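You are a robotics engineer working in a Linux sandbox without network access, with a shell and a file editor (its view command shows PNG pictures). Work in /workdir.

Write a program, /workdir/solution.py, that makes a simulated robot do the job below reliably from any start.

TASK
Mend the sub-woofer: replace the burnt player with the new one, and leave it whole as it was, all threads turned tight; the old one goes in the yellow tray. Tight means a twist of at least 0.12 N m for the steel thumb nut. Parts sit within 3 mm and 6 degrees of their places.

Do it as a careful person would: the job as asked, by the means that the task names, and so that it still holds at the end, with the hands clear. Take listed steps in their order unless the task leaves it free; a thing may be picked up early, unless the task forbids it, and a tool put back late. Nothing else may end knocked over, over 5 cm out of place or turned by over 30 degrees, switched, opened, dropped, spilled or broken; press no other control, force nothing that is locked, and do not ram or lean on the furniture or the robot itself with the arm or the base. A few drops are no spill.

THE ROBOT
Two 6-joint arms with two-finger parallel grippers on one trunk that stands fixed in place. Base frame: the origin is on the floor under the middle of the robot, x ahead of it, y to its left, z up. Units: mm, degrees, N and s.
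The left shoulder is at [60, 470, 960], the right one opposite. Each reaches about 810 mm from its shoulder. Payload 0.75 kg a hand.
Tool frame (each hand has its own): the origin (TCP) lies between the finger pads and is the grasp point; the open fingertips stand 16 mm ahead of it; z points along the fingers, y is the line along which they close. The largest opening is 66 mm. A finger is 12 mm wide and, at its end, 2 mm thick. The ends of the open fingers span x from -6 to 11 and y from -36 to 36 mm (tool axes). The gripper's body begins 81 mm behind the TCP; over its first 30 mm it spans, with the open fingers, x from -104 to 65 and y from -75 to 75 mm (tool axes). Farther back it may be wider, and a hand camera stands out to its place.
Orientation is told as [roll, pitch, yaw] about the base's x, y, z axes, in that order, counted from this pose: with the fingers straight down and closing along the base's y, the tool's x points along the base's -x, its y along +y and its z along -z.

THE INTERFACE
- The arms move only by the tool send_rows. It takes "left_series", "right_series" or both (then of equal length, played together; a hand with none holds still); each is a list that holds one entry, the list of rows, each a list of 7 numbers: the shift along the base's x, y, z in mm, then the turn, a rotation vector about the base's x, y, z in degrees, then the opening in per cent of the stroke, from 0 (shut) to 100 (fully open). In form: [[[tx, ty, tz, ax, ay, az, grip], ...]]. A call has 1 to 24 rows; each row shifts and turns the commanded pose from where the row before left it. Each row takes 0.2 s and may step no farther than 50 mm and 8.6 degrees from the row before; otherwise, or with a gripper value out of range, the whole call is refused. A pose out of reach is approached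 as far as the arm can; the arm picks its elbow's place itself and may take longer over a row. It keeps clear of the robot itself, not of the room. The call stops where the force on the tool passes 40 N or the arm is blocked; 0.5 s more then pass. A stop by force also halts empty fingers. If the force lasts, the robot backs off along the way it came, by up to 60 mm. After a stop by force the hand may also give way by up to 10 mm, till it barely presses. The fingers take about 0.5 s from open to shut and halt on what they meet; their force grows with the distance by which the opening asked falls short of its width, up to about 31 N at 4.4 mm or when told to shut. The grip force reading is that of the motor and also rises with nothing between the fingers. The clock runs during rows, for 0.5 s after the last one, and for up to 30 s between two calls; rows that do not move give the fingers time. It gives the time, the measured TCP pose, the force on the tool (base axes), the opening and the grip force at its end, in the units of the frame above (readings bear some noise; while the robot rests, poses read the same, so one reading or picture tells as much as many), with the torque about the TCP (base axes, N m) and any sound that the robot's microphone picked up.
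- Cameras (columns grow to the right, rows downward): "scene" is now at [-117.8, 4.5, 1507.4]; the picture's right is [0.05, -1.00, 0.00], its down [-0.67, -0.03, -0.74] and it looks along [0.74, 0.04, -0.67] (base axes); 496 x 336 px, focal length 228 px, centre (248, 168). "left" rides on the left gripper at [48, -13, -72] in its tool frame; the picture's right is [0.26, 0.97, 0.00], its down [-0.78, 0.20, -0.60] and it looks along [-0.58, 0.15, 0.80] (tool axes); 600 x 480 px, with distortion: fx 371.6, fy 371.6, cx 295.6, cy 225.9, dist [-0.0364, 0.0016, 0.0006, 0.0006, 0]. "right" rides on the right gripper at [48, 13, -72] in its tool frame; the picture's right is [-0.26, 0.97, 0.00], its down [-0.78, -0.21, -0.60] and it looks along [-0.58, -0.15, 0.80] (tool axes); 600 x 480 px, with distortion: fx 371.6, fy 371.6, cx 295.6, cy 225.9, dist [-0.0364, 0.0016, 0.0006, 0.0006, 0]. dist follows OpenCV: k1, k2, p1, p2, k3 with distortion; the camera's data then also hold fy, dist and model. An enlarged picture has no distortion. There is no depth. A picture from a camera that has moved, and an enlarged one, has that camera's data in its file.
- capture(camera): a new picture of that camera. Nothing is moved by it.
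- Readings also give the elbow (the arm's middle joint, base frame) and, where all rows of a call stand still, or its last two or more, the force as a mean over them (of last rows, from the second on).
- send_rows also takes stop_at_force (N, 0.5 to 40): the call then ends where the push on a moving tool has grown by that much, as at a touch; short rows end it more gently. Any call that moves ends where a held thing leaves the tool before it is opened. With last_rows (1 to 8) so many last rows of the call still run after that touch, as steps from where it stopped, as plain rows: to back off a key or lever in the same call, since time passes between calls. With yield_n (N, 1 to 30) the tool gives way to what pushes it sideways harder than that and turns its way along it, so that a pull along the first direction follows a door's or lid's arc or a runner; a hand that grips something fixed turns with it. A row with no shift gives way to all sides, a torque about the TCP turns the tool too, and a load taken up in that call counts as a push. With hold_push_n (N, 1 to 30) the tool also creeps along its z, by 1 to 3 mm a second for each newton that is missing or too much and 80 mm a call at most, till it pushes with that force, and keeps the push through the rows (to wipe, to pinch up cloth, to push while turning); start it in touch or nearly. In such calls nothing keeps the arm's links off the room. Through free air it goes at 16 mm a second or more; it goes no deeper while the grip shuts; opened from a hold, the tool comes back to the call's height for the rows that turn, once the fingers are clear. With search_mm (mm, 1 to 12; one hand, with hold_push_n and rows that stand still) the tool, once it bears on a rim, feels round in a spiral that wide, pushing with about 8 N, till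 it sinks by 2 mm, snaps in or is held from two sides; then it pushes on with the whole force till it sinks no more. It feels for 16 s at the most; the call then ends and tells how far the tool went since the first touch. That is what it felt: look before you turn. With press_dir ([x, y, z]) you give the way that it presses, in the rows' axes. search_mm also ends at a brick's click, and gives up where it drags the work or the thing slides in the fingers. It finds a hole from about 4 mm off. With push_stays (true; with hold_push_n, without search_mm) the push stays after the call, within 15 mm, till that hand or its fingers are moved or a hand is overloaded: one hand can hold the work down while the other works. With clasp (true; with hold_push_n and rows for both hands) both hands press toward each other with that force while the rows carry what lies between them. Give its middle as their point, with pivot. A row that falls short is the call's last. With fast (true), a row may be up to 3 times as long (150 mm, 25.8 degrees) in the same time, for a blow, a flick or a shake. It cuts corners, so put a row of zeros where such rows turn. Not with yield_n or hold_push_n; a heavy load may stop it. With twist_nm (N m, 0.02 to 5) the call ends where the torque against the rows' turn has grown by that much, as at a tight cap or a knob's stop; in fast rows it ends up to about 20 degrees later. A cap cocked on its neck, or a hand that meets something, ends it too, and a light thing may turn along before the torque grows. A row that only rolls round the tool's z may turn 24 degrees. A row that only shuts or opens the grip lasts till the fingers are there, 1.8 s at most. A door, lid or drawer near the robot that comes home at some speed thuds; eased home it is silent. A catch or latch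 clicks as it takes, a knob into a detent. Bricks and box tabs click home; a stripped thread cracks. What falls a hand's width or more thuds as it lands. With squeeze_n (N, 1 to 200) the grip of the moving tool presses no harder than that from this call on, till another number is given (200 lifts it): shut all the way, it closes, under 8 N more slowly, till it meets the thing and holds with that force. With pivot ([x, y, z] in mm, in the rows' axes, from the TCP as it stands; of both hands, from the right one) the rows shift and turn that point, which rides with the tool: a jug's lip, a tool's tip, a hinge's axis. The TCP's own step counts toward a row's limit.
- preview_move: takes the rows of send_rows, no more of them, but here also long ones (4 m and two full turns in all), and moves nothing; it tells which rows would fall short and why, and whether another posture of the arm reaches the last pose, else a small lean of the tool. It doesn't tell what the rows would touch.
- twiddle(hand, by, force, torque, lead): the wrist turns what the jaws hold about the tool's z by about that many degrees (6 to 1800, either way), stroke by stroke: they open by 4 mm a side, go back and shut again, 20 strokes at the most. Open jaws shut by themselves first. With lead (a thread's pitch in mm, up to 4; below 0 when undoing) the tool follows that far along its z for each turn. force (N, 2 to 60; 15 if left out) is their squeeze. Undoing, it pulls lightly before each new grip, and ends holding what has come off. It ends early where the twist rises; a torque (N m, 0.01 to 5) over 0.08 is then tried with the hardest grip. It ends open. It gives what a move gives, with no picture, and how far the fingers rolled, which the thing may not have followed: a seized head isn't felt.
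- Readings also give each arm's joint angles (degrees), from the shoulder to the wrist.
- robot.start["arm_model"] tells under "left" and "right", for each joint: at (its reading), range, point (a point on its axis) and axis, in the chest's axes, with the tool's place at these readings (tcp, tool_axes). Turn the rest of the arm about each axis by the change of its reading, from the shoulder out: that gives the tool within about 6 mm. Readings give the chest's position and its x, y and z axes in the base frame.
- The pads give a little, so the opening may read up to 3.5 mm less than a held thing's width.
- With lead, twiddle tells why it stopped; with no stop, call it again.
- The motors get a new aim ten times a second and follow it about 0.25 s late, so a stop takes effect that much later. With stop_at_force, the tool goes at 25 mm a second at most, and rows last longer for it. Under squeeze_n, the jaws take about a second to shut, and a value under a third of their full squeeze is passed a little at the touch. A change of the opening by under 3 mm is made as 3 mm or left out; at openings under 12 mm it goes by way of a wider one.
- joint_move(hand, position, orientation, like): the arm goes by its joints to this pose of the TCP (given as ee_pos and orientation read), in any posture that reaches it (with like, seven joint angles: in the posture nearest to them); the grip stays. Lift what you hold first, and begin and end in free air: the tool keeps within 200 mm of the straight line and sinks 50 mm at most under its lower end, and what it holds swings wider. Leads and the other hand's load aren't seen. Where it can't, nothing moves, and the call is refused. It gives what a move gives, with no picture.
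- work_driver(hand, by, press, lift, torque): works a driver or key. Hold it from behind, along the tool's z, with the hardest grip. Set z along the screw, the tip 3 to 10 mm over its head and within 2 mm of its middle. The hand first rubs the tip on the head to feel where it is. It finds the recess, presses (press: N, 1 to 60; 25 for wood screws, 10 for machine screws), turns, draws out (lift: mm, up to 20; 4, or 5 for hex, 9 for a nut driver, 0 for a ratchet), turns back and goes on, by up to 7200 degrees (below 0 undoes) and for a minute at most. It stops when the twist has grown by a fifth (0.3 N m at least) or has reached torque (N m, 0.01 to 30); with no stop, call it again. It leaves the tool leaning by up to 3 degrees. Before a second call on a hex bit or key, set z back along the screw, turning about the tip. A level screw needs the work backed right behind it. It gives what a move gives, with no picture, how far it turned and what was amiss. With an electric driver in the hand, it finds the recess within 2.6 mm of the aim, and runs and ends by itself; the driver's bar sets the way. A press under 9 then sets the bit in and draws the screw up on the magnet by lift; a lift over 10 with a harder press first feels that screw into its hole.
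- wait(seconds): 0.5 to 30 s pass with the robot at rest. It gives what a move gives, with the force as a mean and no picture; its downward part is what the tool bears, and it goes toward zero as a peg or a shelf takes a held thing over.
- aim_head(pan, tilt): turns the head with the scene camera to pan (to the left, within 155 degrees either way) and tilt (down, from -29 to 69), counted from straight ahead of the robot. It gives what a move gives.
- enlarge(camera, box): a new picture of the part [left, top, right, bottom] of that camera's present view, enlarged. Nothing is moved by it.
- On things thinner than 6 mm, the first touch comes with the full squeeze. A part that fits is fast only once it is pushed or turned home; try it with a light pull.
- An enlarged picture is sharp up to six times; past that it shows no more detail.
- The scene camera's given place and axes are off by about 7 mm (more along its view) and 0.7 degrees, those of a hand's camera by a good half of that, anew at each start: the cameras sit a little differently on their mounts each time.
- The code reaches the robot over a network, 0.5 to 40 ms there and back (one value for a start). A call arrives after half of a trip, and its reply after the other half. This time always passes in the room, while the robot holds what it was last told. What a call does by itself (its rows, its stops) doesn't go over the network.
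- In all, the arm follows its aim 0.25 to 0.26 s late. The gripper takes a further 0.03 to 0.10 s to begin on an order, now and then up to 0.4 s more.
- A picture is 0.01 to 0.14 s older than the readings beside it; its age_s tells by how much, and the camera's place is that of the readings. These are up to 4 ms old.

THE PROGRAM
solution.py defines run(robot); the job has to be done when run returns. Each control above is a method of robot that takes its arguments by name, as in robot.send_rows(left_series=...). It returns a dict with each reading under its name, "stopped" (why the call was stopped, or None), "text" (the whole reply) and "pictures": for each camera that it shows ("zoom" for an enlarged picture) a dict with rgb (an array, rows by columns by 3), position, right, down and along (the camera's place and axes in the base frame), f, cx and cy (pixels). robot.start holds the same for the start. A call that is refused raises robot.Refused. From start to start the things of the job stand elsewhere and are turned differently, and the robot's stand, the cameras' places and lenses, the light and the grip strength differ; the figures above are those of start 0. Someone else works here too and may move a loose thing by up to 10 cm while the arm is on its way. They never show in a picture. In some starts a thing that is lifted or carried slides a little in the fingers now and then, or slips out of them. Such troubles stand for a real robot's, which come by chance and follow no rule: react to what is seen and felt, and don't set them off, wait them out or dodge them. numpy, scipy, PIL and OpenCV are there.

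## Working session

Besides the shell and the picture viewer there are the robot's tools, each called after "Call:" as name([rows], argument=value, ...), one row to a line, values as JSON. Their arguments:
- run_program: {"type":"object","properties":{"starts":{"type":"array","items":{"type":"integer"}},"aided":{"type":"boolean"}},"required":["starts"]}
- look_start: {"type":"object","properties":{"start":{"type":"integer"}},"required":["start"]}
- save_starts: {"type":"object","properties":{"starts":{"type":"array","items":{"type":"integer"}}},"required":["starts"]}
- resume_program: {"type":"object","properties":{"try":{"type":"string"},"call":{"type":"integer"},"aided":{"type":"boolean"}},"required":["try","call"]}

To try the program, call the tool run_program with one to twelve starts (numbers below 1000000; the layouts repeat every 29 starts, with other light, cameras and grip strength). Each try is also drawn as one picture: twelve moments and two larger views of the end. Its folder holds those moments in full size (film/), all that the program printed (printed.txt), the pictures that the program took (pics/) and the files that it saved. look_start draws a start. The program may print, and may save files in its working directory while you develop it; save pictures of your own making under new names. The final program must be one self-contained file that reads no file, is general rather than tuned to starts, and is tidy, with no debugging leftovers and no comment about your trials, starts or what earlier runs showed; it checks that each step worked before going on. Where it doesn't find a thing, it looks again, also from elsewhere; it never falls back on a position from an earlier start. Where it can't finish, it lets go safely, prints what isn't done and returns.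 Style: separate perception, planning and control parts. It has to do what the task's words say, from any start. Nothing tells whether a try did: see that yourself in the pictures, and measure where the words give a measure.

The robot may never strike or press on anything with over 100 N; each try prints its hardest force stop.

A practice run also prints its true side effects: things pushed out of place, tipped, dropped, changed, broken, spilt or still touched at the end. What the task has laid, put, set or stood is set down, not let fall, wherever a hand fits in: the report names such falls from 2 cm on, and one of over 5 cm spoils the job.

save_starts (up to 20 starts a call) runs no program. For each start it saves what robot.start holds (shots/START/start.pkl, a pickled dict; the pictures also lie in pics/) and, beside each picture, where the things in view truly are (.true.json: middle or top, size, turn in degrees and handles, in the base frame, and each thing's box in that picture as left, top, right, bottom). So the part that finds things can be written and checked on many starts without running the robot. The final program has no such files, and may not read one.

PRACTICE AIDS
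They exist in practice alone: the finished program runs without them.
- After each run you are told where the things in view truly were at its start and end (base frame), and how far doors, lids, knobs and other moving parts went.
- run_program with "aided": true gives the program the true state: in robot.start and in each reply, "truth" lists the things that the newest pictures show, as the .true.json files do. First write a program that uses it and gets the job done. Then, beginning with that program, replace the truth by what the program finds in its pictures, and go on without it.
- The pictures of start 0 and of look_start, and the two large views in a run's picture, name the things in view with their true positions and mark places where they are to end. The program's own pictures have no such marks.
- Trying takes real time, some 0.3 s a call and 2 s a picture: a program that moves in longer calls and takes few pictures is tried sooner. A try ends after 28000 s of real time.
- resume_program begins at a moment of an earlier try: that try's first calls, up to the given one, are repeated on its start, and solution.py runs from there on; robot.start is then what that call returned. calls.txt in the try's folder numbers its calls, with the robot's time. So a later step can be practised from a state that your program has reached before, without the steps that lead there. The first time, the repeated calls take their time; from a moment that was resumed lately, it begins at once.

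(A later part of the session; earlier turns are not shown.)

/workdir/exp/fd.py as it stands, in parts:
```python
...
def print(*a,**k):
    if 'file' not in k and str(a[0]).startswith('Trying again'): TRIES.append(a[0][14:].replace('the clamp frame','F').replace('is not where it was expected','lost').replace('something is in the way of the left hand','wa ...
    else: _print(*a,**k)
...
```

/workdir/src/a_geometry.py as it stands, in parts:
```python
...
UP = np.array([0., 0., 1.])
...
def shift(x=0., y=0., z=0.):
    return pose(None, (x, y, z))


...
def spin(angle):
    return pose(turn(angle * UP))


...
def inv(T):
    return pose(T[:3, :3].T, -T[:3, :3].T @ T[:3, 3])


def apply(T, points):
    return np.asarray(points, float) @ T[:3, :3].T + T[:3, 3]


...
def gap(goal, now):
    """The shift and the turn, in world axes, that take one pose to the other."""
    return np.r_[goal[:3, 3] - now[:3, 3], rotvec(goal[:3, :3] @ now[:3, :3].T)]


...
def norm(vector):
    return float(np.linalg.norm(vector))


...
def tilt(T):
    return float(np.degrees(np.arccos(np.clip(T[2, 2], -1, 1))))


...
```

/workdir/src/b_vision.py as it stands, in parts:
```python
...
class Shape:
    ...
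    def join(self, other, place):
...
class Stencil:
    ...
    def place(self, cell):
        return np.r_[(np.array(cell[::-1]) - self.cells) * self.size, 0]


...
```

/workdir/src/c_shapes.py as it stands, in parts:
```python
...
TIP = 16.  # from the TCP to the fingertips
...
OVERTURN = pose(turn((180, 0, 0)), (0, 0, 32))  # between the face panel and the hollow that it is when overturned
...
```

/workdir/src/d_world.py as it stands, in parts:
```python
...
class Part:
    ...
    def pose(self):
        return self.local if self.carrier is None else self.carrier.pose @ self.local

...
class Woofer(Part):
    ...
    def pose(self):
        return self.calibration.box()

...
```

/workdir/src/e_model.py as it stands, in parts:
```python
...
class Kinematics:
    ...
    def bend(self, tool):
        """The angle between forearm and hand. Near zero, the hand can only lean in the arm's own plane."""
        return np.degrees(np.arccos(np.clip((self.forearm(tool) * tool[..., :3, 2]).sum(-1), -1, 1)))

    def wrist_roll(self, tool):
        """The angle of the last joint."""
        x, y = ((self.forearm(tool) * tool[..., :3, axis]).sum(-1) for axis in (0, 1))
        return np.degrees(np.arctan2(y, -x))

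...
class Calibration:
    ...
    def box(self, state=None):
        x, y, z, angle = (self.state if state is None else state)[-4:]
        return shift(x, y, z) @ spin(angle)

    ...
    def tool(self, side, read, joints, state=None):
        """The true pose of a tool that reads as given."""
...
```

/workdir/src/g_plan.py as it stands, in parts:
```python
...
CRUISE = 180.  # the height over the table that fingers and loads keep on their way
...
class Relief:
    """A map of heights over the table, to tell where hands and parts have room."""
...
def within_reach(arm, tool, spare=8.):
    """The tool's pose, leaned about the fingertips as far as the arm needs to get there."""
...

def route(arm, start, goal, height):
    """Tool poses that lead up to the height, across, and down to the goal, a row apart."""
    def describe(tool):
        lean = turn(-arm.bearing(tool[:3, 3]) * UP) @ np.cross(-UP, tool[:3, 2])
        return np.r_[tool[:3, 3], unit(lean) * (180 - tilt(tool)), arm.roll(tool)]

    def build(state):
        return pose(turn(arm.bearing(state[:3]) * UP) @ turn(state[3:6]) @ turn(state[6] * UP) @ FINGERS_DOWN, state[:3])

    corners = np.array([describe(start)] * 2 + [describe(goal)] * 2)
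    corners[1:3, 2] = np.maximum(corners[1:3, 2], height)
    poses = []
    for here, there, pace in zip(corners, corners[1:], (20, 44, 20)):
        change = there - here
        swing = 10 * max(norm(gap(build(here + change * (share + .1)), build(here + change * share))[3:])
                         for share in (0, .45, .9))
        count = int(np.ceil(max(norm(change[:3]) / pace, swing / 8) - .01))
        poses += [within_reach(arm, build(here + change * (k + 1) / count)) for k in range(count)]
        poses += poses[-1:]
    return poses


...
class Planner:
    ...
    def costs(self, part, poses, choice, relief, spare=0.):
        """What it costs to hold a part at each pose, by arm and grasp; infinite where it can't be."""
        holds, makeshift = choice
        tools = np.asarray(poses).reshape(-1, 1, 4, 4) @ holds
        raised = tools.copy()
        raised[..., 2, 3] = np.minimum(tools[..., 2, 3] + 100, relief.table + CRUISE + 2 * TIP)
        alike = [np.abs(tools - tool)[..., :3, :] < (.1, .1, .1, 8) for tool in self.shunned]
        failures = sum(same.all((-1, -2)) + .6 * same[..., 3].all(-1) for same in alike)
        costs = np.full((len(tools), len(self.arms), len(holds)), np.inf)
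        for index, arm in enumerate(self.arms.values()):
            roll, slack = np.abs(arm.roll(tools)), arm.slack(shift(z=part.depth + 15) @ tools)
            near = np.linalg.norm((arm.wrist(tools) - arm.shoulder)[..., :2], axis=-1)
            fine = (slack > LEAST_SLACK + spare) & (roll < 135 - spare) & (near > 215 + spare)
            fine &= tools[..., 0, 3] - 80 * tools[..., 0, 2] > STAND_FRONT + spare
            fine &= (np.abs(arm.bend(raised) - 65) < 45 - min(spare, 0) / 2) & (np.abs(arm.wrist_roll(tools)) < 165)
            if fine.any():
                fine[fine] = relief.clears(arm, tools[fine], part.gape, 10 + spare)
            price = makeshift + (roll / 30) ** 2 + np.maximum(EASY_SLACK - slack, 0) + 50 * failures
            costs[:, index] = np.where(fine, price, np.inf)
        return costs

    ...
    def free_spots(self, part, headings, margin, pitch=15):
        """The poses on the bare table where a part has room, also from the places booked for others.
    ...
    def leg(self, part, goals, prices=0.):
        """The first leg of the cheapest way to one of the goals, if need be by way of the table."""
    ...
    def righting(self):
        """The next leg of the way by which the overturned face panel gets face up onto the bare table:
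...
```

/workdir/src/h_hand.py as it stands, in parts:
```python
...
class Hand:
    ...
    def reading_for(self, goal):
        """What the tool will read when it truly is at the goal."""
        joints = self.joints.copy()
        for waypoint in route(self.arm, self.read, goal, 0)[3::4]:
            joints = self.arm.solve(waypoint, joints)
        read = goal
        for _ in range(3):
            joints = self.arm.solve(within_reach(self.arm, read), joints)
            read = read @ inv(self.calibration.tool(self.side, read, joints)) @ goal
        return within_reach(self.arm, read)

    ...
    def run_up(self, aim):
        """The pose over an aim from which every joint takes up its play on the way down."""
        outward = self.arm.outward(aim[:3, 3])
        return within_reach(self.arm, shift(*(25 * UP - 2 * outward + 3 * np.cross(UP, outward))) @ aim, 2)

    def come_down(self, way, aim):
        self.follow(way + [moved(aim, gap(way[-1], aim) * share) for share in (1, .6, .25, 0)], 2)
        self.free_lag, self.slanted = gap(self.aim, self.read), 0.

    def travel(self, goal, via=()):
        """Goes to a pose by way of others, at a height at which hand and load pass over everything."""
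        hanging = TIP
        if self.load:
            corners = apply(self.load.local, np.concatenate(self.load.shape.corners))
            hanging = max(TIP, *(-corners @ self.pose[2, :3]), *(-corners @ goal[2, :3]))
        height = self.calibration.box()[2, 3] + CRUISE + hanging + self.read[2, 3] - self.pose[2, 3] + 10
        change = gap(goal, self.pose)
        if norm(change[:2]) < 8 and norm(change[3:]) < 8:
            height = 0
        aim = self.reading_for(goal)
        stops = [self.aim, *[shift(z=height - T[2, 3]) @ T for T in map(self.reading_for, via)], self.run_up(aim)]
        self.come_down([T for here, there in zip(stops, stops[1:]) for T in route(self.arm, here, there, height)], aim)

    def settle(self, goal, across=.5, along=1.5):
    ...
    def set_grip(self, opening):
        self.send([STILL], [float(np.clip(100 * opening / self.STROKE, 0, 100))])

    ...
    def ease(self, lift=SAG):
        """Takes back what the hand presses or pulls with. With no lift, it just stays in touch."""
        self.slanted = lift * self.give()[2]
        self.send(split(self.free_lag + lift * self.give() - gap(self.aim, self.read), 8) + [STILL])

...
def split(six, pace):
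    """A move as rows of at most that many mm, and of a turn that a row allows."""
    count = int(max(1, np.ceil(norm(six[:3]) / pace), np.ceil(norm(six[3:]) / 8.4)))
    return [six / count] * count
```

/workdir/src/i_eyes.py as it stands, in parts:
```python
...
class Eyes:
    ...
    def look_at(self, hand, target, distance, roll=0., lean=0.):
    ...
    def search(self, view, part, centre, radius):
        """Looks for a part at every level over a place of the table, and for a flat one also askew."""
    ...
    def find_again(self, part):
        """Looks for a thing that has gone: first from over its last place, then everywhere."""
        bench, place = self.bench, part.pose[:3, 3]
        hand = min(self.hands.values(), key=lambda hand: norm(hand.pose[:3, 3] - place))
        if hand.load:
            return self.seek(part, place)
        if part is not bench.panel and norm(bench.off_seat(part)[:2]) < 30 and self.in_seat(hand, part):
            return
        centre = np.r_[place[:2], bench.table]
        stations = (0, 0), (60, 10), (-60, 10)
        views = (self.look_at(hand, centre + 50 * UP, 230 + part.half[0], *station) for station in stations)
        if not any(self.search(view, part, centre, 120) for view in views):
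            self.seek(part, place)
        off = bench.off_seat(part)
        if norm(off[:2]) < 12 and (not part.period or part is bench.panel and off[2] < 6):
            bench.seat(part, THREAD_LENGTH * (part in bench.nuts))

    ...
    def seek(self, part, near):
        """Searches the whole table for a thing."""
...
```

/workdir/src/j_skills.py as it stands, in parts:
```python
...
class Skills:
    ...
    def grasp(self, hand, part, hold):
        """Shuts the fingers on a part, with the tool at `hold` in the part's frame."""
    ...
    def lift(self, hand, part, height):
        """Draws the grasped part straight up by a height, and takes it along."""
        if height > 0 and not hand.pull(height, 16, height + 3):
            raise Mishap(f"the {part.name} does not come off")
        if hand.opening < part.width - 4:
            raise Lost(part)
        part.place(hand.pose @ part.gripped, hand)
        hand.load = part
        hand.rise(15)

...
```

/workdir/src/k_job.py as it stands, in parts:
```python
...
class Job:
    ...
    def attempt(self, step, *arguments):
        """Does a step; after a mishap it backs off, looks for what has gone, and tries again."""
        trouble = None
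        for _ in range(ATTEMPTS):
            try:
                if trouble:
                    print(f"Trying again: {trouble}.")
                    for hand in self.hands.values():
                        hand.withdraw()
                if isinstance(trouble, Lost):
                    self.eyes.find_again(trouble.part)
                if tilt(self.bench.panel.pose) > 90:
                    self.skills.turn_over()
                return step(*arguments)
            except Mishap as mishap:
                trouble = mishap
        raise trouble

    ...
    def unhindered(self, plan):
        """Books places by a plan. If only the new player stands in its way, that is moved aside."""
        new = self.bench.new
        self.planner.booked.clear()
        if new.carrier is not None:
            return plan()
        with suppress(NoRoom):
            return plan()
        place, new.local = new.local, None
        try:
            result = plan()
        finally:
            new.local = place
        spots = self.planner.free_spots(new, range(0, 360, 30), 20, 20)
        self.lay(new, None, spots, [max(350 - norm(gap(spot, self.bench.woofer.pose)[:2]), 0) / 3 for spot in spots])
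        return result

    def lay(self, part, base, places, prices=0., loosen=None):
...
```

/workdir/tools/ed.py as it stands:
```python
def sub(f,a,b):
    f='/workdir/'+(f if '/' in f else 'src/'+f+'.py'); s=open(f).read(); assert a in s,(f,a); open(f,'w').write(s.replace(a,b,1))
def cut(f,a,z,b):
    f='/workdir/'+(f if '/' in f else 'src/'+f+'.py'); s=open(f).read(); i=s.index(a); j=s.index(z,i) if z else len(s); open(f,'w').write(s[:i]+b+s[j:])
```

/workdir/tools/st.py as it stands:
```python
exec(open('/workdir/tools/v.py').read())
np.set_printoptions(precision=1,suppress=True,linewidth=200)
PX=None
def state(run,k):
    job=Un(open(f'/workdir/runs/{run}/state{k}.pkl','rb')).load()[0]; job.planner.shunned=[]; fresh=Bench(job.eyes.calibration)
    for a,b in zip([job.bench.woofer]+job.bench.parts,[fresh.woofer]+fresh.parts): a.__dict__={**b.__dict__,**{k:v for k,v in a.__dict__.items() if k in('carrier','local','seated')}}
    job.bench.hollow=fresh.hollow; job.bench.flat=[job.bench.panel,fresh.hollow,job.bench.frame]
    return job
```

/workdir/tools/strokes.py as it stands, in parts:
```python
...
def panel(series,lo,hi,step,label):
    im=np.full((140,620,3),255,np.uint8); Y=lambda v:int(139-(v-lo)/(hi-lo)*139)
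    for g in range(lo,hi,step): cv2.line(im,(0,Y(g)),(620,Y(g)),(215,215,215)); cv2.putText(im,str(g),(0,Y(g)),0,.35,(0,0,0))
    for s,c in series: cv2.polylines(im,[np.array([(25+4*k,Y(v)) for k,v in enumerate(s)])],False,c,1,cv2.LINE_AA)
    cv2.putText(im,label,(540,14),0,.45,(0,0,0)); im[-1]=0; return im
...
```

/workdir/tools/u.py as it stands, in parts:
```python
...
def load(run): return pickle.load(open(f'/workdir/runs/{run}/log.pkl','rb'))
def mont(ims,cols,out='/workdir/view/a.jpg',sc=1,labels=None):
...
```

View /workdir/view/a.jpg

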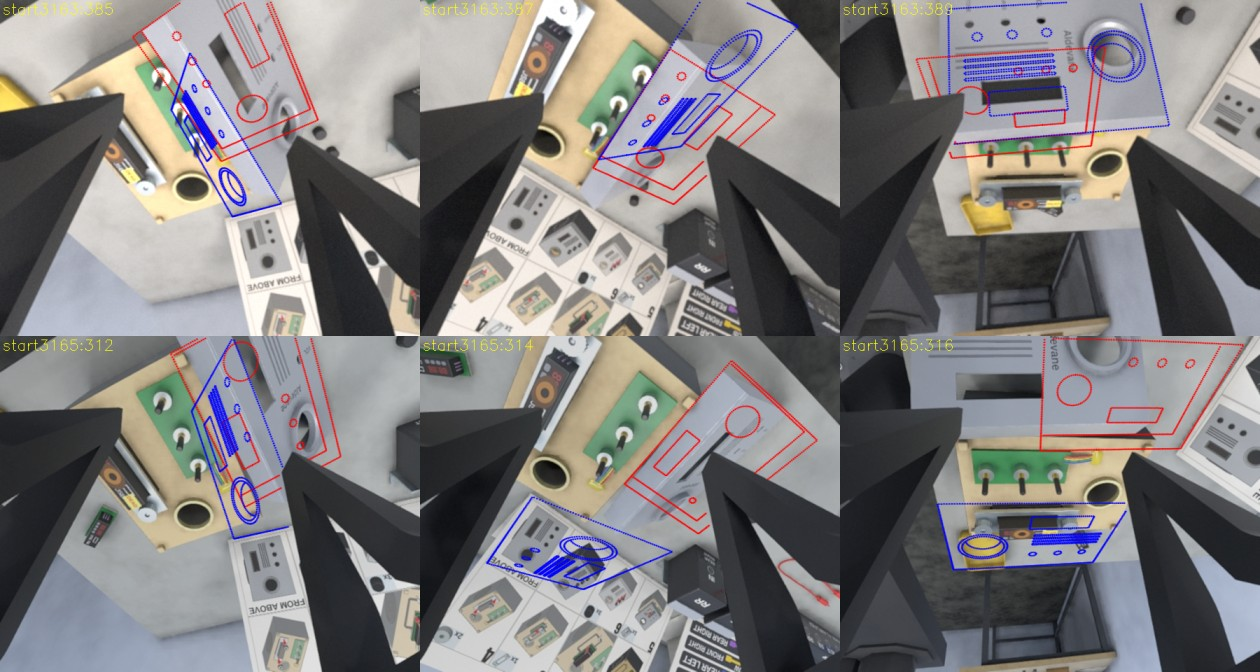

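```bash
cd /workdir && cat tools/flip.py; sed -n 1,112p src/d_world.py
```

```text
exec(open('/workdir/tools/st.py').read())
from multiprocessing import Pool
POSES=[(-12,214,0),(-49,222,-4),(-69,184,29),(-33,207,11),(-60,200,-8),(-20,250,15)]
def one(run):
    job=state(run,5); b=job.bench; pl=job.planner; b.hollow=Bench(job.eyes.calibration).hollow; b.flat=[b.panel,b.hollow,b.frame]; o=[]
    for x,y,a in POSES:
        T=b.woofer.pose@shift(x,y,4)@spin(a); s=''
        try:
            for k in range(3):
                b.hollow.place(T); b.panel.place(T@OVERTURN); g=pl.righting()
                if g.last: break
                s+='R'; T=shift(*np.random.normal(0,3,2),4)@g.target@spin(np.random.normal(0,2))
            else: raise NoRoom
            st,dr=g.target@tipping(b.hollow,g.grasp); w=unit(gap(dr,st)[:2]); o.append(s+'%s%s%d/%d'%(g.side[0],'EL'[int(abs(g.grasp[1,3])>60)],180-tilt(g.grasp),np.degrees(np.arctan2(w[1],w[0]))))
        except NoRoom: o.append(s+'--')
    return run[4:]+' %s '%b.woofer.pose[:2,3].round()+' '.join(o)
with Pool(2) as p: R=p.map(one,open('/tmp/all29.txt').read().split())
print(*R,sep='\n'); s=' '.join(R); print('no way',s.count('--'),'relay',s.count(' R'),'of',29*len(POSES))
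# ======================================================================================
# The world as it is believed to be
# ======================================================================================

class Mishap(Exception):
    """A step did not go as expected."""


class NoRoom(Mishap):
    """No place was found for a thing, or no way to get it there."""


class Lost(Mishap):
    """A thing is not where it was believed to be."""

    def __init__(self, part):
        super().__init__(f"the {part.name} is not where it was expected")
        self.part = part


class Part:
    """A loose thing, where it is, and how it is handled.

    It stands on the table or rides on a carrier: the sub-woofer or a hand. `hold` is the place
    of the fingertips on it, `width` the opening read there, `closings` the headings of the hand.
    It meets its mates `depth` above its `seat`, and if it is `plumb`, only an upright hand gets it on and off.
    The fingers shut no farther than `clench`, so that they pinch nothing else if it slips."""

    def __init__(self, name, shape, seat=(0, 0, 0), hold=(0, 0, 0), width=0., depth=0.,
                 closings=(0, 180), plumb=True, period=360, clearance=16, clench=0.):
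        self.name, self.shape, self.seat = name, shape, shift(*seat)
        self.hold, self.width, self.depth = np.array(hold, float), width, depth
        self.closings, self.plumb = closings, plumb
        self.period = period  # it looks the same after this turn; 0 if it is round
        corners = np.concatenate(shape.corners)
        self.half, self.height = np.abs(corners[:, :2]).max(0), corners[:, 2].max()
        self.gape = min(width + clearance, 66.)
        self.clench = clench
        self.carrier, self.local, self.seated = None, None, False
        self.leg, self.gripped = None, None  # the plan by which it was last taken, and its pose in the tool then

    @property
    def pose(self):
        return self.local if self.carrier is None else self.carrier.pose @ self.local

    @property
    def held(self):
        return self.carrier is not None and not isinstance(self.carrier, Part)

    @property
    def proud(self):
        """How far a seated part still is from being home."""
        return self.local[2, 3] - self.seat[2, 3]

    def place(self, T, carrier=None):
        self.local = T if carrier is None else inv(carrier.pose) @ T
        self.carrier, self.seated = carrier, False


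class Woofer(Part):
    """The cabinet. Its place is part of the calibration, as the arms are gauged against it."""

    def __init__(self, calibration):
        super().__init__("sub-woofer", cabinet_shape(), hold=(*PORT, 143.3), width=57.4,
                         closings=range(0, 360, 10))
        self.calibration = calibration

    @property
    def pose(self):
        return self.calibration.box()

    @contextmanager
    def supposed_at(self, T):
        believed = self.calibration.state.copy()
        self.calibration.state[-4:-2] = T[:2, 3]
        try:
            yield
        finally:
            self.calibration.state = believed


class Bench:
    """All the things of the job."""

    def __init__(self, calibration):
        self.woofer = Woofer(calibration)
        self.knobs = [Part(f"knob {n + 1}", knob_shape(), (*at, 143), (0, 0, 4), 17.1, 11, period=0)
                      for n, at in enumerate(SHAFTS)]
        self.panel = Part("face panel", panel_shape(), (0, 0, DECK), (*PORT, 32.3), 57.4, 15, (90, 270))
        self.nuts = [Part(f"thumb nut {n + 1}", nut_shape(), (*at, 125), (0, 0, 4), 19.4, 11, period=0)
                     for n, at in enumerate(STUDS)]
        self.frame = Part("clamp frame", frame_shape(), (*CRADLE, 119), (0, 0, .8), 36.8, 24, period=180,
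                          clearance=8.5, clench=27)
        self.old, self.new = (Part(name, player_shape(new), (*CRADLE, DECK), (0, 0, 16), 20.9, 4, plumb=False)
                              for name, new in (("burnt player", False), ("new player", True)))
        self.tray = Part("yellow tray", tray_shape(), period=180)
        self.parts = [*self.knobs, self.panel, *self.nuts, self.frame, self.old]
        for part in self.parts:
            self.seat(part)
        self.parts += [self.new, self.tray]
        self.hollow = Part("overturned face panel", hollow_shape(), hold=(0, 0, 8), width=2.4, clearance=34)
        self.flat = [self.panel, self.hollow, self.frame]
        self.ground = None  # a map of the table and of what else stands on it

    @property
    def table(self):
        return self.woofer.pose[2, 3]

    def seat(self, part, proud=0.):
        part.carrier, part.local, part.seated = self.woofer, shift(z=proud) @ part.seat, True

    def floors(self, part):
```

```bash
cd /workdir && python3 - <<'EOF'
exec(open('tools/ed.py').read())
sub('g_plan','''        holds, makeshift = choice
        tools = np.asarray(poses).reshape(-1, 1, 4, 4) @ holds
        raised = tools.copy()
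        raised[..., 2, 3] = np.minimum(tools[..., 2, 3] + 100, relief.table + CRUISE + 2 * TIP)
''','''        (holds, makeshift), poses = choice, np.reshape(poses, (-1, 1, 4, 4))
        tools = poses @ holds
        raised, carried = tools.copy(), tools.copy()
        raised[..., 2, 3] = np.minimum(tools[..., 2, 3] + 100, relief.table + CRUISE + 2 * TIP)
        carried[..., 2, 3] += relief.table + CRUISE + 10 - poses[..., 2, 3]
''')
sub('g_plan','''            fine &= (np.abs(arm.bend(raised) - 65) < 45 - min(spare, 0) / 2) & (np.abs(arm.wrist_roll(tools)) < 165)
''','''            fine &= (np.abs(arm.bend(raised) - 65) < 45 - min(spare, 0) / 2) & (arm.bend(carried) < 121)
            fine &= np.abs(arm.wrist_roll(tools)) < 140 - 4 * min(spare, 0)
''')
sub('h_hand','''        hanging = TIP
        if self.load:
            corners = apply(self.load.local, np.concatenate(self.load.shape.corners))
            hanging = max(TIP, *(-corners @ self.pose[2, :3]), *(-corners @ goal[2, :3]))
        height = self.calibration.box()[2, 3] + CRUISE + hanging + self.read[2, 3] - self.pose[2, 3] + 10
        change = gap(goal, self.pose)
        if norm(change[:2]) < 8 and norm(change[3:]) < 8:
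            height = 0
        aim = self.reading_for(goal)
        stops = [self.aim, *[shift(z=height - T[2, 3]) @ T for T in map(self.reading_for, via)], self.run_up(aim)]
        self.come_down([T for here, there in zip(stops, stops[1:]) for T in route(self.arm, here, there, height)], aim)
''','''        hanging = np.full(2, TIP)
        if self.load:
            corners = apply(self.load.local, np.concatenate(self.load.shape.corners))
            hanging = np.maximum(TIP, [-(corners @ T[2, :3]).min() for T in (self.pose, goal)])
        heights = self.calibration.box()[2, 3] + CRUISE + hanging + self.read[2, 3] - self.pose[2, 3] + 10
        change = gap(goal, self.pose)
        if norm(change[:2]) < 8 and norm(change[3:]) < 8:
            heights *= 0
        aim = self.reading_for(goal)
        stops = [self.aim, *[shift(z=heights.max() - T[2, 3]) @ T for T in map(self.reading_for, via)], self.run_up(aim)]
        self.come_down([T for here, there in zip(stops, stops[1:]) for T in route(self.arm, here, there, heights)], aim)
''')
sub('g_plan','''def route(arm, start, goal, height):
    """Tool poses that lead up to the height, across, and down to the goal, a row apart."""''','''def route(arm, start, goal, heights):
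    """Tool poses that lead up to one height, across to another, and down to the goal, a row apart."""''')
sub('g_plan','np.maximum(corners[1:3, 2], height)','np.maximum(corners[1:3, 2], heights)')
sub('d_world','''        self.leg, self.gripped = None, None  # the plan by which it was last taken, and its pose in the tool then
''','''        self.leg, self.gripped = None, None  # the plan by which it was last taken, and its pose in the tool then
        self.source = None  # the place from which it was last taken
''')
sub('j_skills','''        part.place(hand.pose @ part.gripped, hand)
''','''        part.source = part.pose[:3, 3]
        part.place(hand.pose @ part.gripped, hand)
''')
sub('i_eyes','''        centre = np.r_[place[:2], bench.table]
        stations = (0, 0), (60, 10), (-60, 10)
        views = (self.look_at(hand, centre + 50 * UP, 230 + part.half[0], *station) for station in stations)
        if not any(self.search(view, part, centre, 120) for view in views):
            self.seek(part, place)
''','''        centres = [np.r_[place[:2], bench.table]]
        if part.source is not None and norm((part.source - place)[:2]) > 140:
            centres.append(np.r_[(part.source + place)[:2] / 2, bench.table])
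        if not any(self.search(self.look_at(hand, centre + 50 * UP, 230 + part.half[0], *station), part, centre, 120)
                   for centre in centres for station in ((0, 0), (60, 10), (-60, 10))):
            self.seek(part, place)
''')
sub('i_eyes','"""Looks for a thing that has gone: first from over its last place, then everywhere."""','"""Looks for a thing that has gone: from over its last place, then over the way it came, then everywhere."""')
EOF
python3 - <<'EOF'
s=open('/workdir/tools/flip.py').read()
s=s.replace("o.append(s+'%s%s%d/%d'%(g.side[0],'EL'[int(abs(g.grasp[1,3])>60)],180-tilt(g.grasp),np.degrees(np.arctan2(w[1],w[0]))))",
"arm=pl.arms[g.side]; a0=T@g.grasp; W=np.array(route(arm,a0,shift(z=60)@st,np.array([a0[2,3],st[2,3]])+190)); C=np.concatenate(b.hollow.shape.corners); low=min(apply(x@inv(g.grasp),C)[:,2].min() for x in W if x[2,3]>a0[2,3]+185 and norm(gap(x,st)[3:])>3)-b.table; o.append(s+'%s%d/%d b%d-%d w%d z%d,'%('EL'[int(abs(g.grasp[1,3])>60)],180-tilt(g.grasp),np.degrees(np.arctan2(w[1],w[0])),arm.bend(W).min(),arm.bend(W).max(),np.abs(arm.wrist_roll(W)).max(),low))")
open('/workdir/tools/flip.py','w').write(s)
EOF
grep -n "^TIP" src/*.py; python3 tools/flip.py > /tmp/flip72.txt 2>&1; cut -c1-200 /tmp/flip72.txt | awk 'NR%2==0'
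```

```text
src/c_shapes.py:6:TIP = 16.  # from the TCP to the fingertips
start146 [355.  41.] RL32/90 b40-75 w128 z180, RL32/90 b40-75 w128 z179, L32/90 b62-84 w133 z180, L32/105 b66-93 w143 z161, L32/105 b65-98 w143 z154, L32/90 b65-93 w160 z90,
start90 [390. 151.] RE40/90 b65-92 w132 z184, RE47/90 b68-87 w135 z184, RE40/90 b63-92 w131 z184, RE40/90 b65-92 w130 z184, RRE40/90 b64-92 w131 z184, RE40/90 b62-92 w131 z184,
start121 [389. 113.] RL32/90 b37-96 w129 z178, RL32/90 b44-96 w132 z179, L32/90 b74-96 w142 z181, L47/90 b79-120 w152 z178, RL32/105 b67-90 w136 z110, RL32/90 b33-96 w130 z178,
start94 [399. 153.] RRE40/90 b53-89 w129 z184, RRE40/90 b54-89 w129 z184, RE40/90 b56-89 w129 z184, RE40/90 b55-89 w130 z184, RRE40/90 b53-89 w129 z184, RE40/90 b54-89 w129 z184,
start67 [426. 152.] RE40/90 b33-88 w131 z183, E40/90 b65-94 w160 z147, E47/90 b43-88 w150 z183, RE40/90 b34-88 w130 z183, RE47/90 b41-88 w141 z183, RE40/90 b35-88 w130 z183,
start98 [441. 177.] E40/105 b48-80 w142 z182, E40/90 b63-94 w158 z147, E40/90 b39-94 w135 z183, RE40/90 b55-94 w129 z184, E40/90 b62-94 w159 z147, E40/105 b66-104 w137 z135,
start129 [367.  73.] RL32/104 b38-72 w145 z83, E47/60 b49-104 w148 z183, L32/75 b63-96 w136 z180, L32/105 b67-95 w159 z91, E47/60 b48-104 w147 z183, E47/60 b45-104 w154 z182,
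start73 [427. 151.] RE47/90 b63-91 w159 z149, E40/90 b65-94 w160 z147, E47/90 b44-88 w150 z183, RE47/90 b63-91 w157 z148, RE40/90 b61-88 w153 z149, RE47/90 b62-90 w157 z149,
start104 [397. 152.] RRE40/90 b63-92 w129 z184, RE40/90 b65-92 w130 z184, L40/90 b81-104 w140 z70, RE40/90 b66-92 w129 z184, RE40/90 b65-92 w130 z184, L40/90 b81-117 w140 z69,
start77 [422. 149.] RE47/90 b62-90 w156 z149, E47/90 b69-97 w162 z147, E47/90 b44-88 w149 z183, RE47/90 b40-88 w141 z183, RE47/90 b62-91 w155 z149, RE47/90 b60-88 w156 z150,
start137 [368.  73.] E40/60 b42-107 w134 z182, E40/60 b42-107 w139 z182, L32/90 b63-86 w135 z180, L47/90 b69-107 w146 z178, E40/60 b42-107 w138 z182, L32/105 b66-95 w162 z91,
start81 [424. 151.] RE47/90 b39-88 w147 z183, E47/90 b70-97 w162 z147, E47/90 b44-88 w149 z183, RE47/90 b41-88 w143 z183, RE40/90 b34-88 w131 z183, RE40/90 b33-88 w131 z183,
start112 [440. 164.] E40/-135 b40-75 w152 z161, E47/90 b70-96 w161 z139, E47/90 b45-86 w146 z183, RE47/90 b42-86 w136 z183, E32/90 b57-94 w155 z142, E40/-135 b68-105 w137 z184,
start85 [412. 138.] RE40/90 b61-89 w153 z149, E40/90 b64-94 w160 z148, E40/90 b37-89 w139 z183, RRE40/90 b60-89 w153 z149, RE40/90 b61-89 w153 z149, RRE40/90 b60-89 w153 z149,
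no way 12 relay 74 of 174
```

```bash
cd /workdir && python3 - <<'EOF'
exec(open('tools/ed.py').read())
sub('g_plan','''def route(arm, start, goal, heights):
    """Tool poses that lead up to one height, across to another, and down to the goal, a row apart."""''','''def route(arm, start, goal, height=lambda tool: 0):
    """Tool poses that lead up, across at the height that each needs, and down to the goal, a row apart."""''')
sub('g_plan','''    corners[1:3, 2] = np.maximum(corners[1:3, 2], heights)
    poses = []
    for here, there, pace in zip(corners, corners[1:], (20, 44, 20)):
''','''    corners[1:3, 2] = np.maximum(corners[1:3, 2], (height(start), height(goal)))
    poses = []
    for here, there, pace, across in zip(corners, corners[1:], (20, 44, 20), (False, True, False)):
''')
sub('g_plan','''        poses += [within_reach(arm, build(here + change * (k + 1) / count)) for k in range(count)]
''','''        tools = [build(here + change * (k + 1) / count) for k in range(count)]
        poses += [within_reach(arm, shift(z=across * max(height(tool) - tool[2, 3], 0)) @ tool) for tool in tools]
''')
sub('h_hand','route(self.arm, self.read, goal, 0)','route(self.arm, self.read, goal)')
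sub('h_hand','''        hanging = np.full(2, TIP)
        if self.load:
            corners = apply(self.load.local, np.concatenate(self.load.shape.corners))
            hanging = np.maximum(TIP, [-(corners @ T[2, :3]).min() for T in (self.pose, goal)])
        heights = self.calibration.box()[2, 3] + CRUISE + hanging + self.read[2, 3] - self.pose[2, 3] + 10
        change = gap(goal, self.pose)
        if norm(change[:2]) < 8 and norm(change[3:]) < 8:
            heights *= 0
        aim = self.reading_for(goal)
        stops = [self.aim, *[shift(z=heights.max() - T[2, 3]) @ T for T in map(self.reading_for, via)], self.run_up(aim)]
        self.come_down([T for here, there in zip(stops, stops[1:]) for T in route(self.arm, here, there, heights)], aim)
''','''        floor = self.calibration.box()[2, 3] + CRUISE + self.read[2, 3] - self.pose[2, 3] + 10
        change, upright = gap(goal, self.pose), inv(self.read) @ self.pose
        if norm(change[:2]) < 8 and norm(change[3:]) < 8:
            floor = 0
        corners = apply(self.load.local, np.concatenate(self.load.shape.corners)) if self.load else np.zeros((1, 3))

        def height(read):
            return floor + max(TIP, *(-corners @ (read @ upright)[2, :3]))

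        aim = self.reading_for(goal)
        stops = [self.aim, *[shift(z=height(T) - T[2, 3]) @ T for T in map(self.reading_for, via)], self.run_up(aim)]
        self.come_down([T for here, there in zip(stops, stops[1:]) for T in route(self.arm, here, there, height)], aim)
''')
sub('h_hand','change, upright = gap','change, error = gap')
sub('h_hand','(read @ upright)','(read @ error)')
s=open('/workdir/tools/flip.py').read()
s=s.replace("W=np.array(route(arm,a0,shift(z=60)@st,np.array([a0[2,3],st[2,3]])+190)); C=np.concatenate(b.hollow.shape.corners);","C=np.concatenate(b.hollow.shape.corners); CL=apply(inv(g.grasp),C); W=np.array(route(arm,a0,shift(z=60)@st,lambda x:b.table+190+max(TIP,*(-CL@x[2,:3]))));")
open('/workdir/tools/flip.py','w').write(s)
EOF
grep -n "route(" src/*.py exp/common.py | cut -c1-140; python3 tools/flip.py > /tmp/flip72.txt 2>&1; tail -1 /tmp/flip72.txt; python3 - <<'EOF'
import re,numpy as np
A=np.array(re.findall(r'b(\d+)-(\d+) w(\d+) z(\d+)',open('/tmp/flip72.txt').read()),int)
print(len(A),np.sort(A[:,0])[:8],np.sort(A[:,1])[-14:],np.sort(A[:,2])[-14:],np.sort(A[:,3])[:8])
EOF
grep -e '--' /tmp/flip72.txt | cut -c1-150
```

```text
src/g_plan.py:129:def route(arm, start, goal, height=lambda tool: 0):
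src/h_hand.py:60:        for waypoint in route(self.arm, self.read, goal)[3::4]:
src/h_hand.py:121:        self.come_down([T for here, there in zip(stops, stops[1:]) for T in route(self.arm, here, there, height)], aim)
no way 13 relay 74 of 174
161 [23 23 24 27 30 32 33 33] [111 113 113 115 116 117 118 118 118 118 119 119 119 120] [159 159 160 160 160 160 160 160 161 161 162 162 162 162] [189 189 189 189 189 189 189 189]
start94 [399. 153.] RE40/90 b53-89 w128 z189, RRE40/90 b54-89 w129 z189, RRR-- RE40/90 b53-89 w129 z189, RE40/90 b54-89 w129 z189, RE40/90 b54-89 w129
start99 [372.  82.] -- -- -- -- -- --
start140 [385. 110.] -- -- -- -- -- --
```

```bash
cd /workdir && cat > /tmp/h10.py <<'EOF'
exec(open('/workdir/tools/st.py').read())
from multiprocessing import Pool
def one(a):
    run,x,y,ang=a
    job=state(run,5); b=job.bench; pl=job.planner; o=[]
    T=b.woofer.pose@shift(x,y,4); T=shift(*T[:3,3])@spin(ang)
    b.hollow.place(T); b.panel.place(T@OVERTURN)
    H=Relief(b).heights
    def t(tag):
        try: g=pl.righting(); o.append('%s:%s'%(tag,g.last))
        except NoRoom: o.append(tag+':--')
    t('all')
    for p in b.knobs+[b.new]:
        l=p.local; p.local=shift(200,-400,b.table); t('%s%s'%(p.name,l[:2,3].round())); p.local=l
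    L=[p.local for p in b.knobs+[b.new]]
    for p in b.knobs+[b.new]: p.local=shift(200,-400,b.table)
    t('none')
    return run+' '+' '.join(o),np.swapaxes(np.clip(np.sqrt(H)*20,0,255).astype(np.uint8),0,1)[::-1,::-1][:,:520]
R=open('/tmp/all29.txt').read().split()
with Pool(2) as p: O=p.map(one,[('071_start3172',14,212,13),('071_start3175',-16,220,9),([r for r in R if r.endswith('t99')][0],-33,207,11),([r for r in R if r.endswith('t140')][0],-33,207,11)])
print(*[o[0] for o in O],sep='\n'); mont([o[1] for o in O],4,sc=.7)
EOF
python3 /tmp/h10.py
```

```text
071_start3172 all:-- knob 1[597. 349.]:False knob 2[297. 347.]:True knob 3[310.   4.]:-- new player[383. 481.]:True none:True
071_start3175 all:-- knob 1[370. 484.]:-- knob 2[596. 379.]:False knob 3[428. 484.]:True new player[517. -40.]:False none:True
053_start99 all:-- knob 1[341. 379.]:False knob 2[519. 245.]:-- knob 3[520. 290.]:-- new player[305. 464.]:-- none:False
055_start140 all:-- knob 1[521. 288.]:-- knob 2[520. 335.]:-- knob 3[341. 409.]:False new player[497. -53.]:-- none:False
```

View /workdir/view/a.jpg

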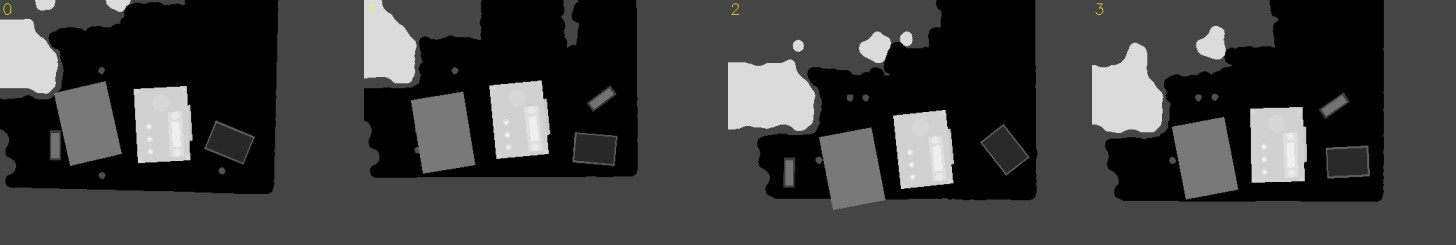

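```bash
cd /workdir && sed -n 125,205p src/j_skills.py; sed -n 112,150p src/d_world.py
```

```text
        tools = part.pose @ grasps(part)[0]
        goal = pose(tools[np.abs(hand.arm.roll(tools)).argmin(), :3, :3], apply(part.pose, spot)) @ shift(-2, 0, -TIP)
        hand.grip = 0.
        hand.travel(shift(z=20) @ goal)
        hand.settle(shift(z=6) @ goal, 1.5, 2)
        hand.sink(goal)
        home = hand.press(33) or hand.miss(goal)[2] > -1
        hand.rise(25)
        return home

    def let_go(self, hand, part):
        hand.set_grip(part.gape)
        hand.rise(max(part.height - part.hold[2], 8) + 20)

    def release(self, hand, carrier):
        part = hand.load
        hand.ease(0)
        part.place(level(part.pose), carrier)
        hand.load = None
        self.let_go(hand, part)
        if tilt(hand.pose) < 165:
            self.eyes.look_at(hand, apply(part.pose, part.height * UP), 160)

    def bring(self, part, goals, prices=0., loosen=None):
        """Gets a part into a hand that can put it at one of the goals(); gives the hand and that goal."""
        for _ in range(4):
            leg = self.planner.leg(part, goals(), prices)
            hand = self.call_hand(leg.side)
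            if part.carrier is None:
                self.eyes.locate(hand, part)
                leg = self.planner.leg(part, goals(), prices)
                hand = self.call_hand(leg.side)
            if not part.held:
                part.leg = leg
                (loosen if part.seated and loosen else self.pick)(hand, part, leg.grasp)
                leg = self.planner.leg(part, goals(), prices)
            if leg.last:
                return hand, leg.target
            self.set_down(hand, None, leg.target)
        raise Mishap(f"the {part.name} could not be passed on")

    def set_down(self, hand, base, target):
        part = hand.load
        if abs(self.offer(hand, base, target, base.height if base is self.bench.tray else 0)) > 7.5:
            self.planner.shunned.append(target @ part.leg.grasp)
            raise Mishap(f"the place for the {part.name} is not free")
        self.release(hand, base if base is self.bench.woofer else None)
        self.eyes.confirm(hand, part)

    def put_aside(self, part):
        """Sets a held part down on the nearest free place of the table."""
        spots = self.planner.free_spots(part, range(0, 360, 20), 15, 20)
        hand, spot = self.bring(part, lambda: spots, [norm(gap(spot, part.pose)[:2]) / 10 for spot in spots])
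        self.set_down(hand, None, spot)

    def turn_over(self):
        """Stands the overturned face panel on an edge, and lets it slide down the fingers till it lies face up.
        Where there is no room for that, it is first laid elsewhere."""
        hollow, panel = self.bench.hollow, self.bench.panel
        with suppress(Lost):
            if not hollow.held:
                self.eyes.locate(self.call_hand(self.planner.worker), hollow)
                hollow.leg = self.planner.righting()
                self.pick(self.call_hand(hollow.leg.side), hollow, hollow.leg.grasp)
            hand, leg = hollow.carrier, hollow.leg
            low, drawn = leg.target @ (tipping(hollow, leg.grasp) if leg.last else [leg.grasp] * 2)
            hand.travel(shift(z=35) @ low)
            hand.sink(low)
            hand.ease(0)
            hand.load = None
            hollow.place(leg.target)
            panel.place(leg.target)
            with suppress(Mishap):
                hand.set_grip(hollow.gape)
                hand.send(split(gap(drawn, low), 12) + [STILL] * 2)
            hand.withdraw()
        self.eyes.find_again(panel)
        if tilt(panel.pose) > 90:
            raise Mishap("the face panel still lies on its face")

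    # ---- the sub-woofer as a whole

    def floors(self, part):
        """The heights over the table at which a part may have come to stand."""
        if part in (self.tray, self.panel) or self.ground is None:
            return [0]
        return [0, PANEL_TOP] if self.panel.seated else [0, DECK, PANEL_TOP - DECK]

    def footing(self, part):
        """A part's place, at the height of what it stands on."""
        x, y, z = part.pose[:3, 3]
        return np.array([x, y, min(self.table + np.array(self.floors(part)), key=lambda floor: abs(floor - z))])

    def on_table(self, part):
        return part.carrier is None and tilt(part.pose) < 8 and part.pose[2, 3] < self.table + 12

    def may_rest(self, part, T):
        """Whether a part at this pose reaches down to the things on the table, or to the cabinet under it."""
        corners = apply(inv(self.woofer.pose) @ T, np.concatenate(part.shape.corners))
        aboard, lowest = (np.abs(corners[:, :2].mean(0)) < self.woofer.half + 20).all(), corners[:, 2].min()
        return -15 < lowest < 45 or aboard and lowest < PANEL_TOP + 20

    def off_seat(self, part, T=None):
        """The shift and the turn by which a part, or a pose of it, is out of its seat."""
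        return gap(part.pose if T is None else T, self.woofer.pose @ part.seat)

    def assembly(self):
        """The cabinet with the parts that are in their seats, as one shape."""
        shape = Shape(2.).join(self.woofer.shape, (0, 0, 0))
        for part in self.parts:
            if part.seated:
                shape.join(part.shape, part.local[:3, 3])
        return shape

    def resting(self, but=None):
        """The things whose place is known and that no hand holds."""
        but = self.panel if but is self.hollow else but
        return [thing for thing in (self.woofer, *self.parts) if thing is not but and thing.pose is not None
                and (thing.carrier is None or thing.carrier is self.woofer and but is not self.woofer)]
```

```bash
cd /workdir && python3 - <<'EOF'
exec(open('tools/ed.py').read())
sub('j_skills','''            hand.ease(0)
            hand.load = None
            hollow.place(leg.target)
            panel.place(leg.target)
            with suppress(Mishap):
                hand.set_grip(hollow.gape)
                hand.send''','''            hand.load = None
            hollow.place(leg.target)
            panel.place(leg.target)
            with suppress(Mishap):
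                hand.set_grip(hollow.gape)
            with suppress(Mishap):
                hand.send''')
sub('k_job','''                    self.skills.turn_over()
''','''                    self.right_panel()
''')
sub('k_job','''        spots = self.planner.free_spots(new, range(0, 360, 30), 20, 20)
        self.lay(new, None, spots, [max(350 - norm(gap(spot, self.bench.woofer.pose)[:2]), 0) / 3 for spot in spots])
        return result
''','''        self.move_aside(new, self.bench.woofer)
        return result

    def move_aside(self, part, away_from):
        spots = self.planner.free_spots(part, range(0, 360, 30), 20, 20)
        self.lay(part, None, spots, [max(350 - norm(gap(spot, away_from.pose)[:2]), 0) / 3 for spot in spots])

    def right_panel(self):
        """Turns the fallen face panel face up. If there is no room for that, it makes some for the next attempt."""
        bench = self.bench
        try:
            self.skills.turn_over()
        except NoRoom:
            loose = filter(bench.on_table, (*bench.knobs, bench.new))
            for part in sorted(loose, key=lambda part: norm(gap(part.pose, bench.panel.pose)[:2])):
                with suppress(NoRoom):
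                    self.move_aside(part, bench.panel)
                    break
            raise
''')
EOF
cat > /tmp/h11.py <<'EOF'
exec(open('/workdir/tools/st.py').read())
from multiprocessing import Pool
def one(a):
    run,x,y,ang=a
    job=state(run,5); b=job.bench; pl=job.planner; o=[]
    T=b.woofer.pose@shift(x,y,4); T=shift(*T[:3,3])@spin(ang)
    b.hollow.place(T); b.panel.place(T@OVERTURN)
    def lay(part,base,places,prices=0.,loosen=None):
        g=pl.leg(part,places,prices); o.append('%s %s->%s %s'%(part.name,part.pose[:2,3].round(),g.target[:2,3].round(),g.side[0])); part.place(g.target)
    def turn_over(): g=pl.righting(); o.append('OK %s'%g.last)
    job.lay=lay; job.skills.turn_over=turn_over
    for k in range(5):
        try: job.right_panel(); break
        except NoRoom: o.append('--')
    return run+' '+' '.join(o)
R=open('/tmp/all29.txt').read().split()
with Pool(2) as p: O=p.map(one,[('071_start3172',14,212,13),('071_start3175',-16,220,9),([r for r in R if r.endswith('t99')][0],-33,207,11),([r for r in R if r.endswith('t140')][0],-33,207,11)])
print(*O,sep='\n')
EOF
time python3 /tmp/h11.py; python3 tools/dry.py $(cat /tmp/all29.txt) > /tmp/dry72.txt 2>&1; diff /tmp/dry71.txt /tmp/dry72.txt | cut -c1-330
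```

```text
071_start3172 new player [383. 481.]->[300. -80.] l -- OK True
071_start3175 knob 2 [596. 379.]->[480. 620.] l -- OK False
053_start99 knob 1 [341. 379.]->[ 260. -100.] l -- OK False
055_start140 knob 3 [341. 409.]->[ 260. -100.] l -- OK False
1c1
< l 054_start87 slide [-85.  50.] l30 sl57 burnt:l30/0 new p:r40/0> new p:l40/0> new p:l0/0 slide [ 88. -44.] l30 sl-35
---
> l 054_start87 slide [-85.  50.] l30 sl57 burnt:l30/0 new p:r40/0> new p:l10/16 slide [ 88. -44.] l30 sl-35
25c25
< l 055_start140 slide [-10.  10.] l0 sl53 burnt:l19/0 new p:r19/7 slide [13. -4.] l0 sl39
---
> l 055_start140 slide [-10.  10.] l10 sl53 burnt:l19/0 new p:r19/7 slide [13. -4.] l10 sl39
real	0m10.228s
user	0m16.072s
sys	0m2.509s
```

```bash
cd /workdir && python3 - <<'EOF'
exec(open('tools/ed.py').read())
sub('g_plan','''            fine &= np.abs(arm.wrist_roll(tools)) < 140 - 4 * min(spare, 0)
''','''            fine &= np.abs(arm.wrist_roll(tools)) < 163
''')
EOF
python3 tools/dry.py $(cat /tmp/all29.txt) > /tmp/dry72.txt 2>&1; diff /tmp/dry71.txt /tmp/dry72.txt | cut -c1-330; awk 'length>130{print FILENAME": "FNR": "length}' src/*.py; cat exp/common.py | sed -n 24,80p | cut -c1-200
```

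```text
25c25
< l 055_start140 slide [-10.  10.] l0 sl53 burnt:l19/0 new p:r19/7 slide [13. -4.] l0 sl39
---
> l 055_start140 slide [-10.  10.] l10 sl53 burnt:l19/0 new p:r19/7 slide [13. -4.] l10 sl39
    for t in PX.truth or []:
        if 'centre' in t and any(n in t['name'] for n in names): say('    true',t['name'],t['centre'],t.get('yaw'),t.get('tilt'),t.get('foot_top_z'))
def hook(cls,name):
    def deco(g):
        f=getattr(cls,name); setattr(cls,name,functools.wraps(f)(lambda *a,**k:g(f,*a,**k)))
    return deco
def tipbox(h): return apply(inv(h.calibration.box())@h.pose,(0,0,16))
def keep(view,tag):
    p=dict(PX.pic); p['rgb']=cv2.imencode('.png',view.rgb)[1]
    view.log=dict(tag=CTX[-1]+':'+tag,n=PX.n,pic=p,pose=view.pose,screens=list(view.screens),truth=PX.truth,fits=[]); LOG.append(view.log); return view
@hook(Eyes,'through')
def _(f,s,h,of_load=False):
    v=keep(f(s,h,of_load),'load' if of_load else h.side); v.log.update(tool=h.pose,mount=s.calibration.mount(h.side),box=s.calibration.box(),opening=h.opening); return v
@hook(Eyes,'scene')
def _(f,s,*a): return keep(f(s,*a),'scene')
_refine=refine; BEST=[]
def refine(view,shape,*a,**k):
    f=_refine(view,shape,*a,**k); BEST.append((f.merit,f,view,shape)); return f
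def best():
    m,f,v,sh=max(BEST,key=lambda b:b[0]); v.log['fits'].append((sh,f.T)); return 'm%.2f n%d'%(m,f.count)
@hook(Eyes,'sight')
def _(f,s,h,*a):
    BEST.clear(); b=s.calibration.box()
    try: return f(s,h,*a)
    finally:
        t=best(); d=gap(s.calibration.box(),b)[[0,1,2,5]]
        if norm(d)>2.5 and CTX[-1]!='0' or float(t[1:5])<.58: say('  sight',t,d)
_bs=best_standing; SC=[0]
def best_standing(view,shape,*a,**k):
    r=_bs(view,shape,*a,**k); SC[0]=r[0]
    if r[1] is not None: view.log['fits'].append((shape,inv(view.pose)@r[1]))
    return r
@hook(Eyes,'accept')
def _(f,s,v,p,*a,**k):
    b=p.pose; r=f(s,v,p,*a,**k); say('  see',p.name,'%.2f'%SC[0],r and (p.pose[:3,3] if b is None else gap(p.pose,b)[[0,1,2,5]]),*(['tilt',rotvec(slope(p.pose))[:2],'box',apply(inv(s.bench.woofer.pose
@hook(Eyes,'check_load')
def _(f,s,h,p,held,**k):
    BEST.clear(); r=f(s,h,p,held,**k); say('  load',best(),gap(r@shift(*p.hold),held@shift(*p.hold)),'w',h.opening); return r
@hook(Hand,'send')
def _(f,h,steps,*a,**k):
    try: return f(h,steps,*a,**k)
    finally: print(PX.n,PX.t,h.side[0],len(steps),np.sum(steps,0),'tip',tipbox(h),'F',h.force,'Tz %.2f'%h.twist,'w',h.opening,'lag',gap(h.aim,h.read)-h.free_lag,*extra(PX.last),file=PX.rows,flush=True
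@hook(Hand,'sink')
def _(f,h,g,*a,**k): r=f(h,g,*a,**k); say('  sink left %.1f'%r,'xy',h.miss(g)[:2],'F',h.force); return r
@hook(Hand,'pull')
def _(f,h,*a): h.fmin=0; r=f(h,*a); say('  pull',a,r,'Fmin',h.fmin,'w',h.opening) if h.grip<80 or h.fmin<-7 else None; return r
@hook(Hand,'press')
def _(f,h,*a): z=h.pose[2,3]; r=f(h,*a); say('  press',r,'F',h.force,'dz %.1f'%(h.pose[2,3]-z),'strain %.0f'%h.strain); return r
TW=[]
@hook(Hand,'wind')
def _(f,h,*a): n=PX.n; r=f(h,*a); TW.append('%.0f%s'%(100*r,'|'*(a[1]>9))); return r
@hook(Skills,'tighten')
def _(f,*a):
    TW.clear()
    try: return f(*a)
    finally: say('  twists',*TW)
@hook(Mishap,'__init__')
```

```bash
cd /workdir && sed -n 80,130p exp/common.py | cut -c1-220; cat exp/s.py
```

```text
@hook(Mishap,'__init__')
def _(f,s,*a): f(s,*a); say('  no room' if isinstance(s,NoRoom) else '  ** MISHAP',*a,[x.name for x in traceback.extract_stack() if x.name not in('<lambda>','_','__init__')][-3:])
@hook(Skills,'grasp')
def _(f,s,h,p,*a):
    f(s,h,p,*a)
    if GRASP_PICS: v=s.eyes.through(h); v.log.update(tag='grasp '+p.name,part=p.pose)
GRASP_PICS=False
@hook(Hand,'settle')
def _(f,h,g,*a):
    n=PX.n; f(h,g,*a)
    if PX.n-n>3: say('  settle',PX.n-n,h.miss(g),gap(g,h.pose)[3:],'slack %.0f'%h.arm.slack(h.read))
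@hook(Planner,'leg')
def _(f,s,p,*a):
    g=f(s,p,*a)
    if not p.plumb or not g.last or g.makeshift: say('  leg',g.side,'stance',rotvec(g.stance),'lean',round(180-tilt(g.grasp)),g.makeshift,g.target[:2,3],round(heading(g.target)),g.last)
    return g
class Pk(pickle.Pickler):
    def persistent_id(s,o):
        if isinstance(o,Proxy): return 'PX'
        if isinstance(o,type) and globals().get(o.__name__) is o and o.__module__==Proxy.__module__: return o.__name__
class Un(pickle.Unpickler):
    def persistent_load(s,i): return globals()[i]
def save(o,name):
    with open(name,'wb') as f: Pk(f).dump(o)
def after(job): pass
def run(robot):
    global PX
    import io, zlib
    PX=Proxy(robot); first=0
    if STATE:
        job,first,PX.n=Un(io.BytesIO(zlib.decompress(STATE))).load()
        for h in job.hands.values():
            if h.side+'_ee_pos' in robot.start: h.note(robot.start)
        job.planner.shunned=[]; fresh=Bench(job.eyes.calibration); job.bench.hollow=fresh.hollow; job.bench.flat=[job.bench.panel,fresh.hollow,job.bench.frame]
        for a,b in zip([job.bench.woofer]+job.bench.parts,[fresh.woofer]+fresh.parts):
            a.__dict__={**b.__dict__,**{k:v for k,v in a.__dict__.items() if k in('carrier','local','seated')}}
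    else: job=Job(PX)
    try:
        for k,(name,f,a) in enumerate(job.steps()):
            if k<first: continue
            if k>=STOP: break
            CTX.append(str(k)); say('STEP',k,name)
            job.attempt(f,*a) if hasattr(job,'attempt') else f(*a)
            save((job,k+1,PX.n),'state%d.pkl'%(k+1))
        CTX.append('x'); say('END'); after(job)
    except Exception: print(''.join(traceback.format_exc().splitlines(True)[-1 if isinstance(sys.exc_info()[1],Mishap) else -7:]))
    finally: save(LOG,'log.pkl')
ATTEMPTS=5
@hook(Job,'check_seat')
def _(f,s,h,p):
    g=s.bench.off_seat
    def spy(*a): r=g(*a); say('  seat',p.name,r); return r
    s.bench.off_seat=spy
    try: f(s,h,p)
    finally: del s.bench.off_seat
```

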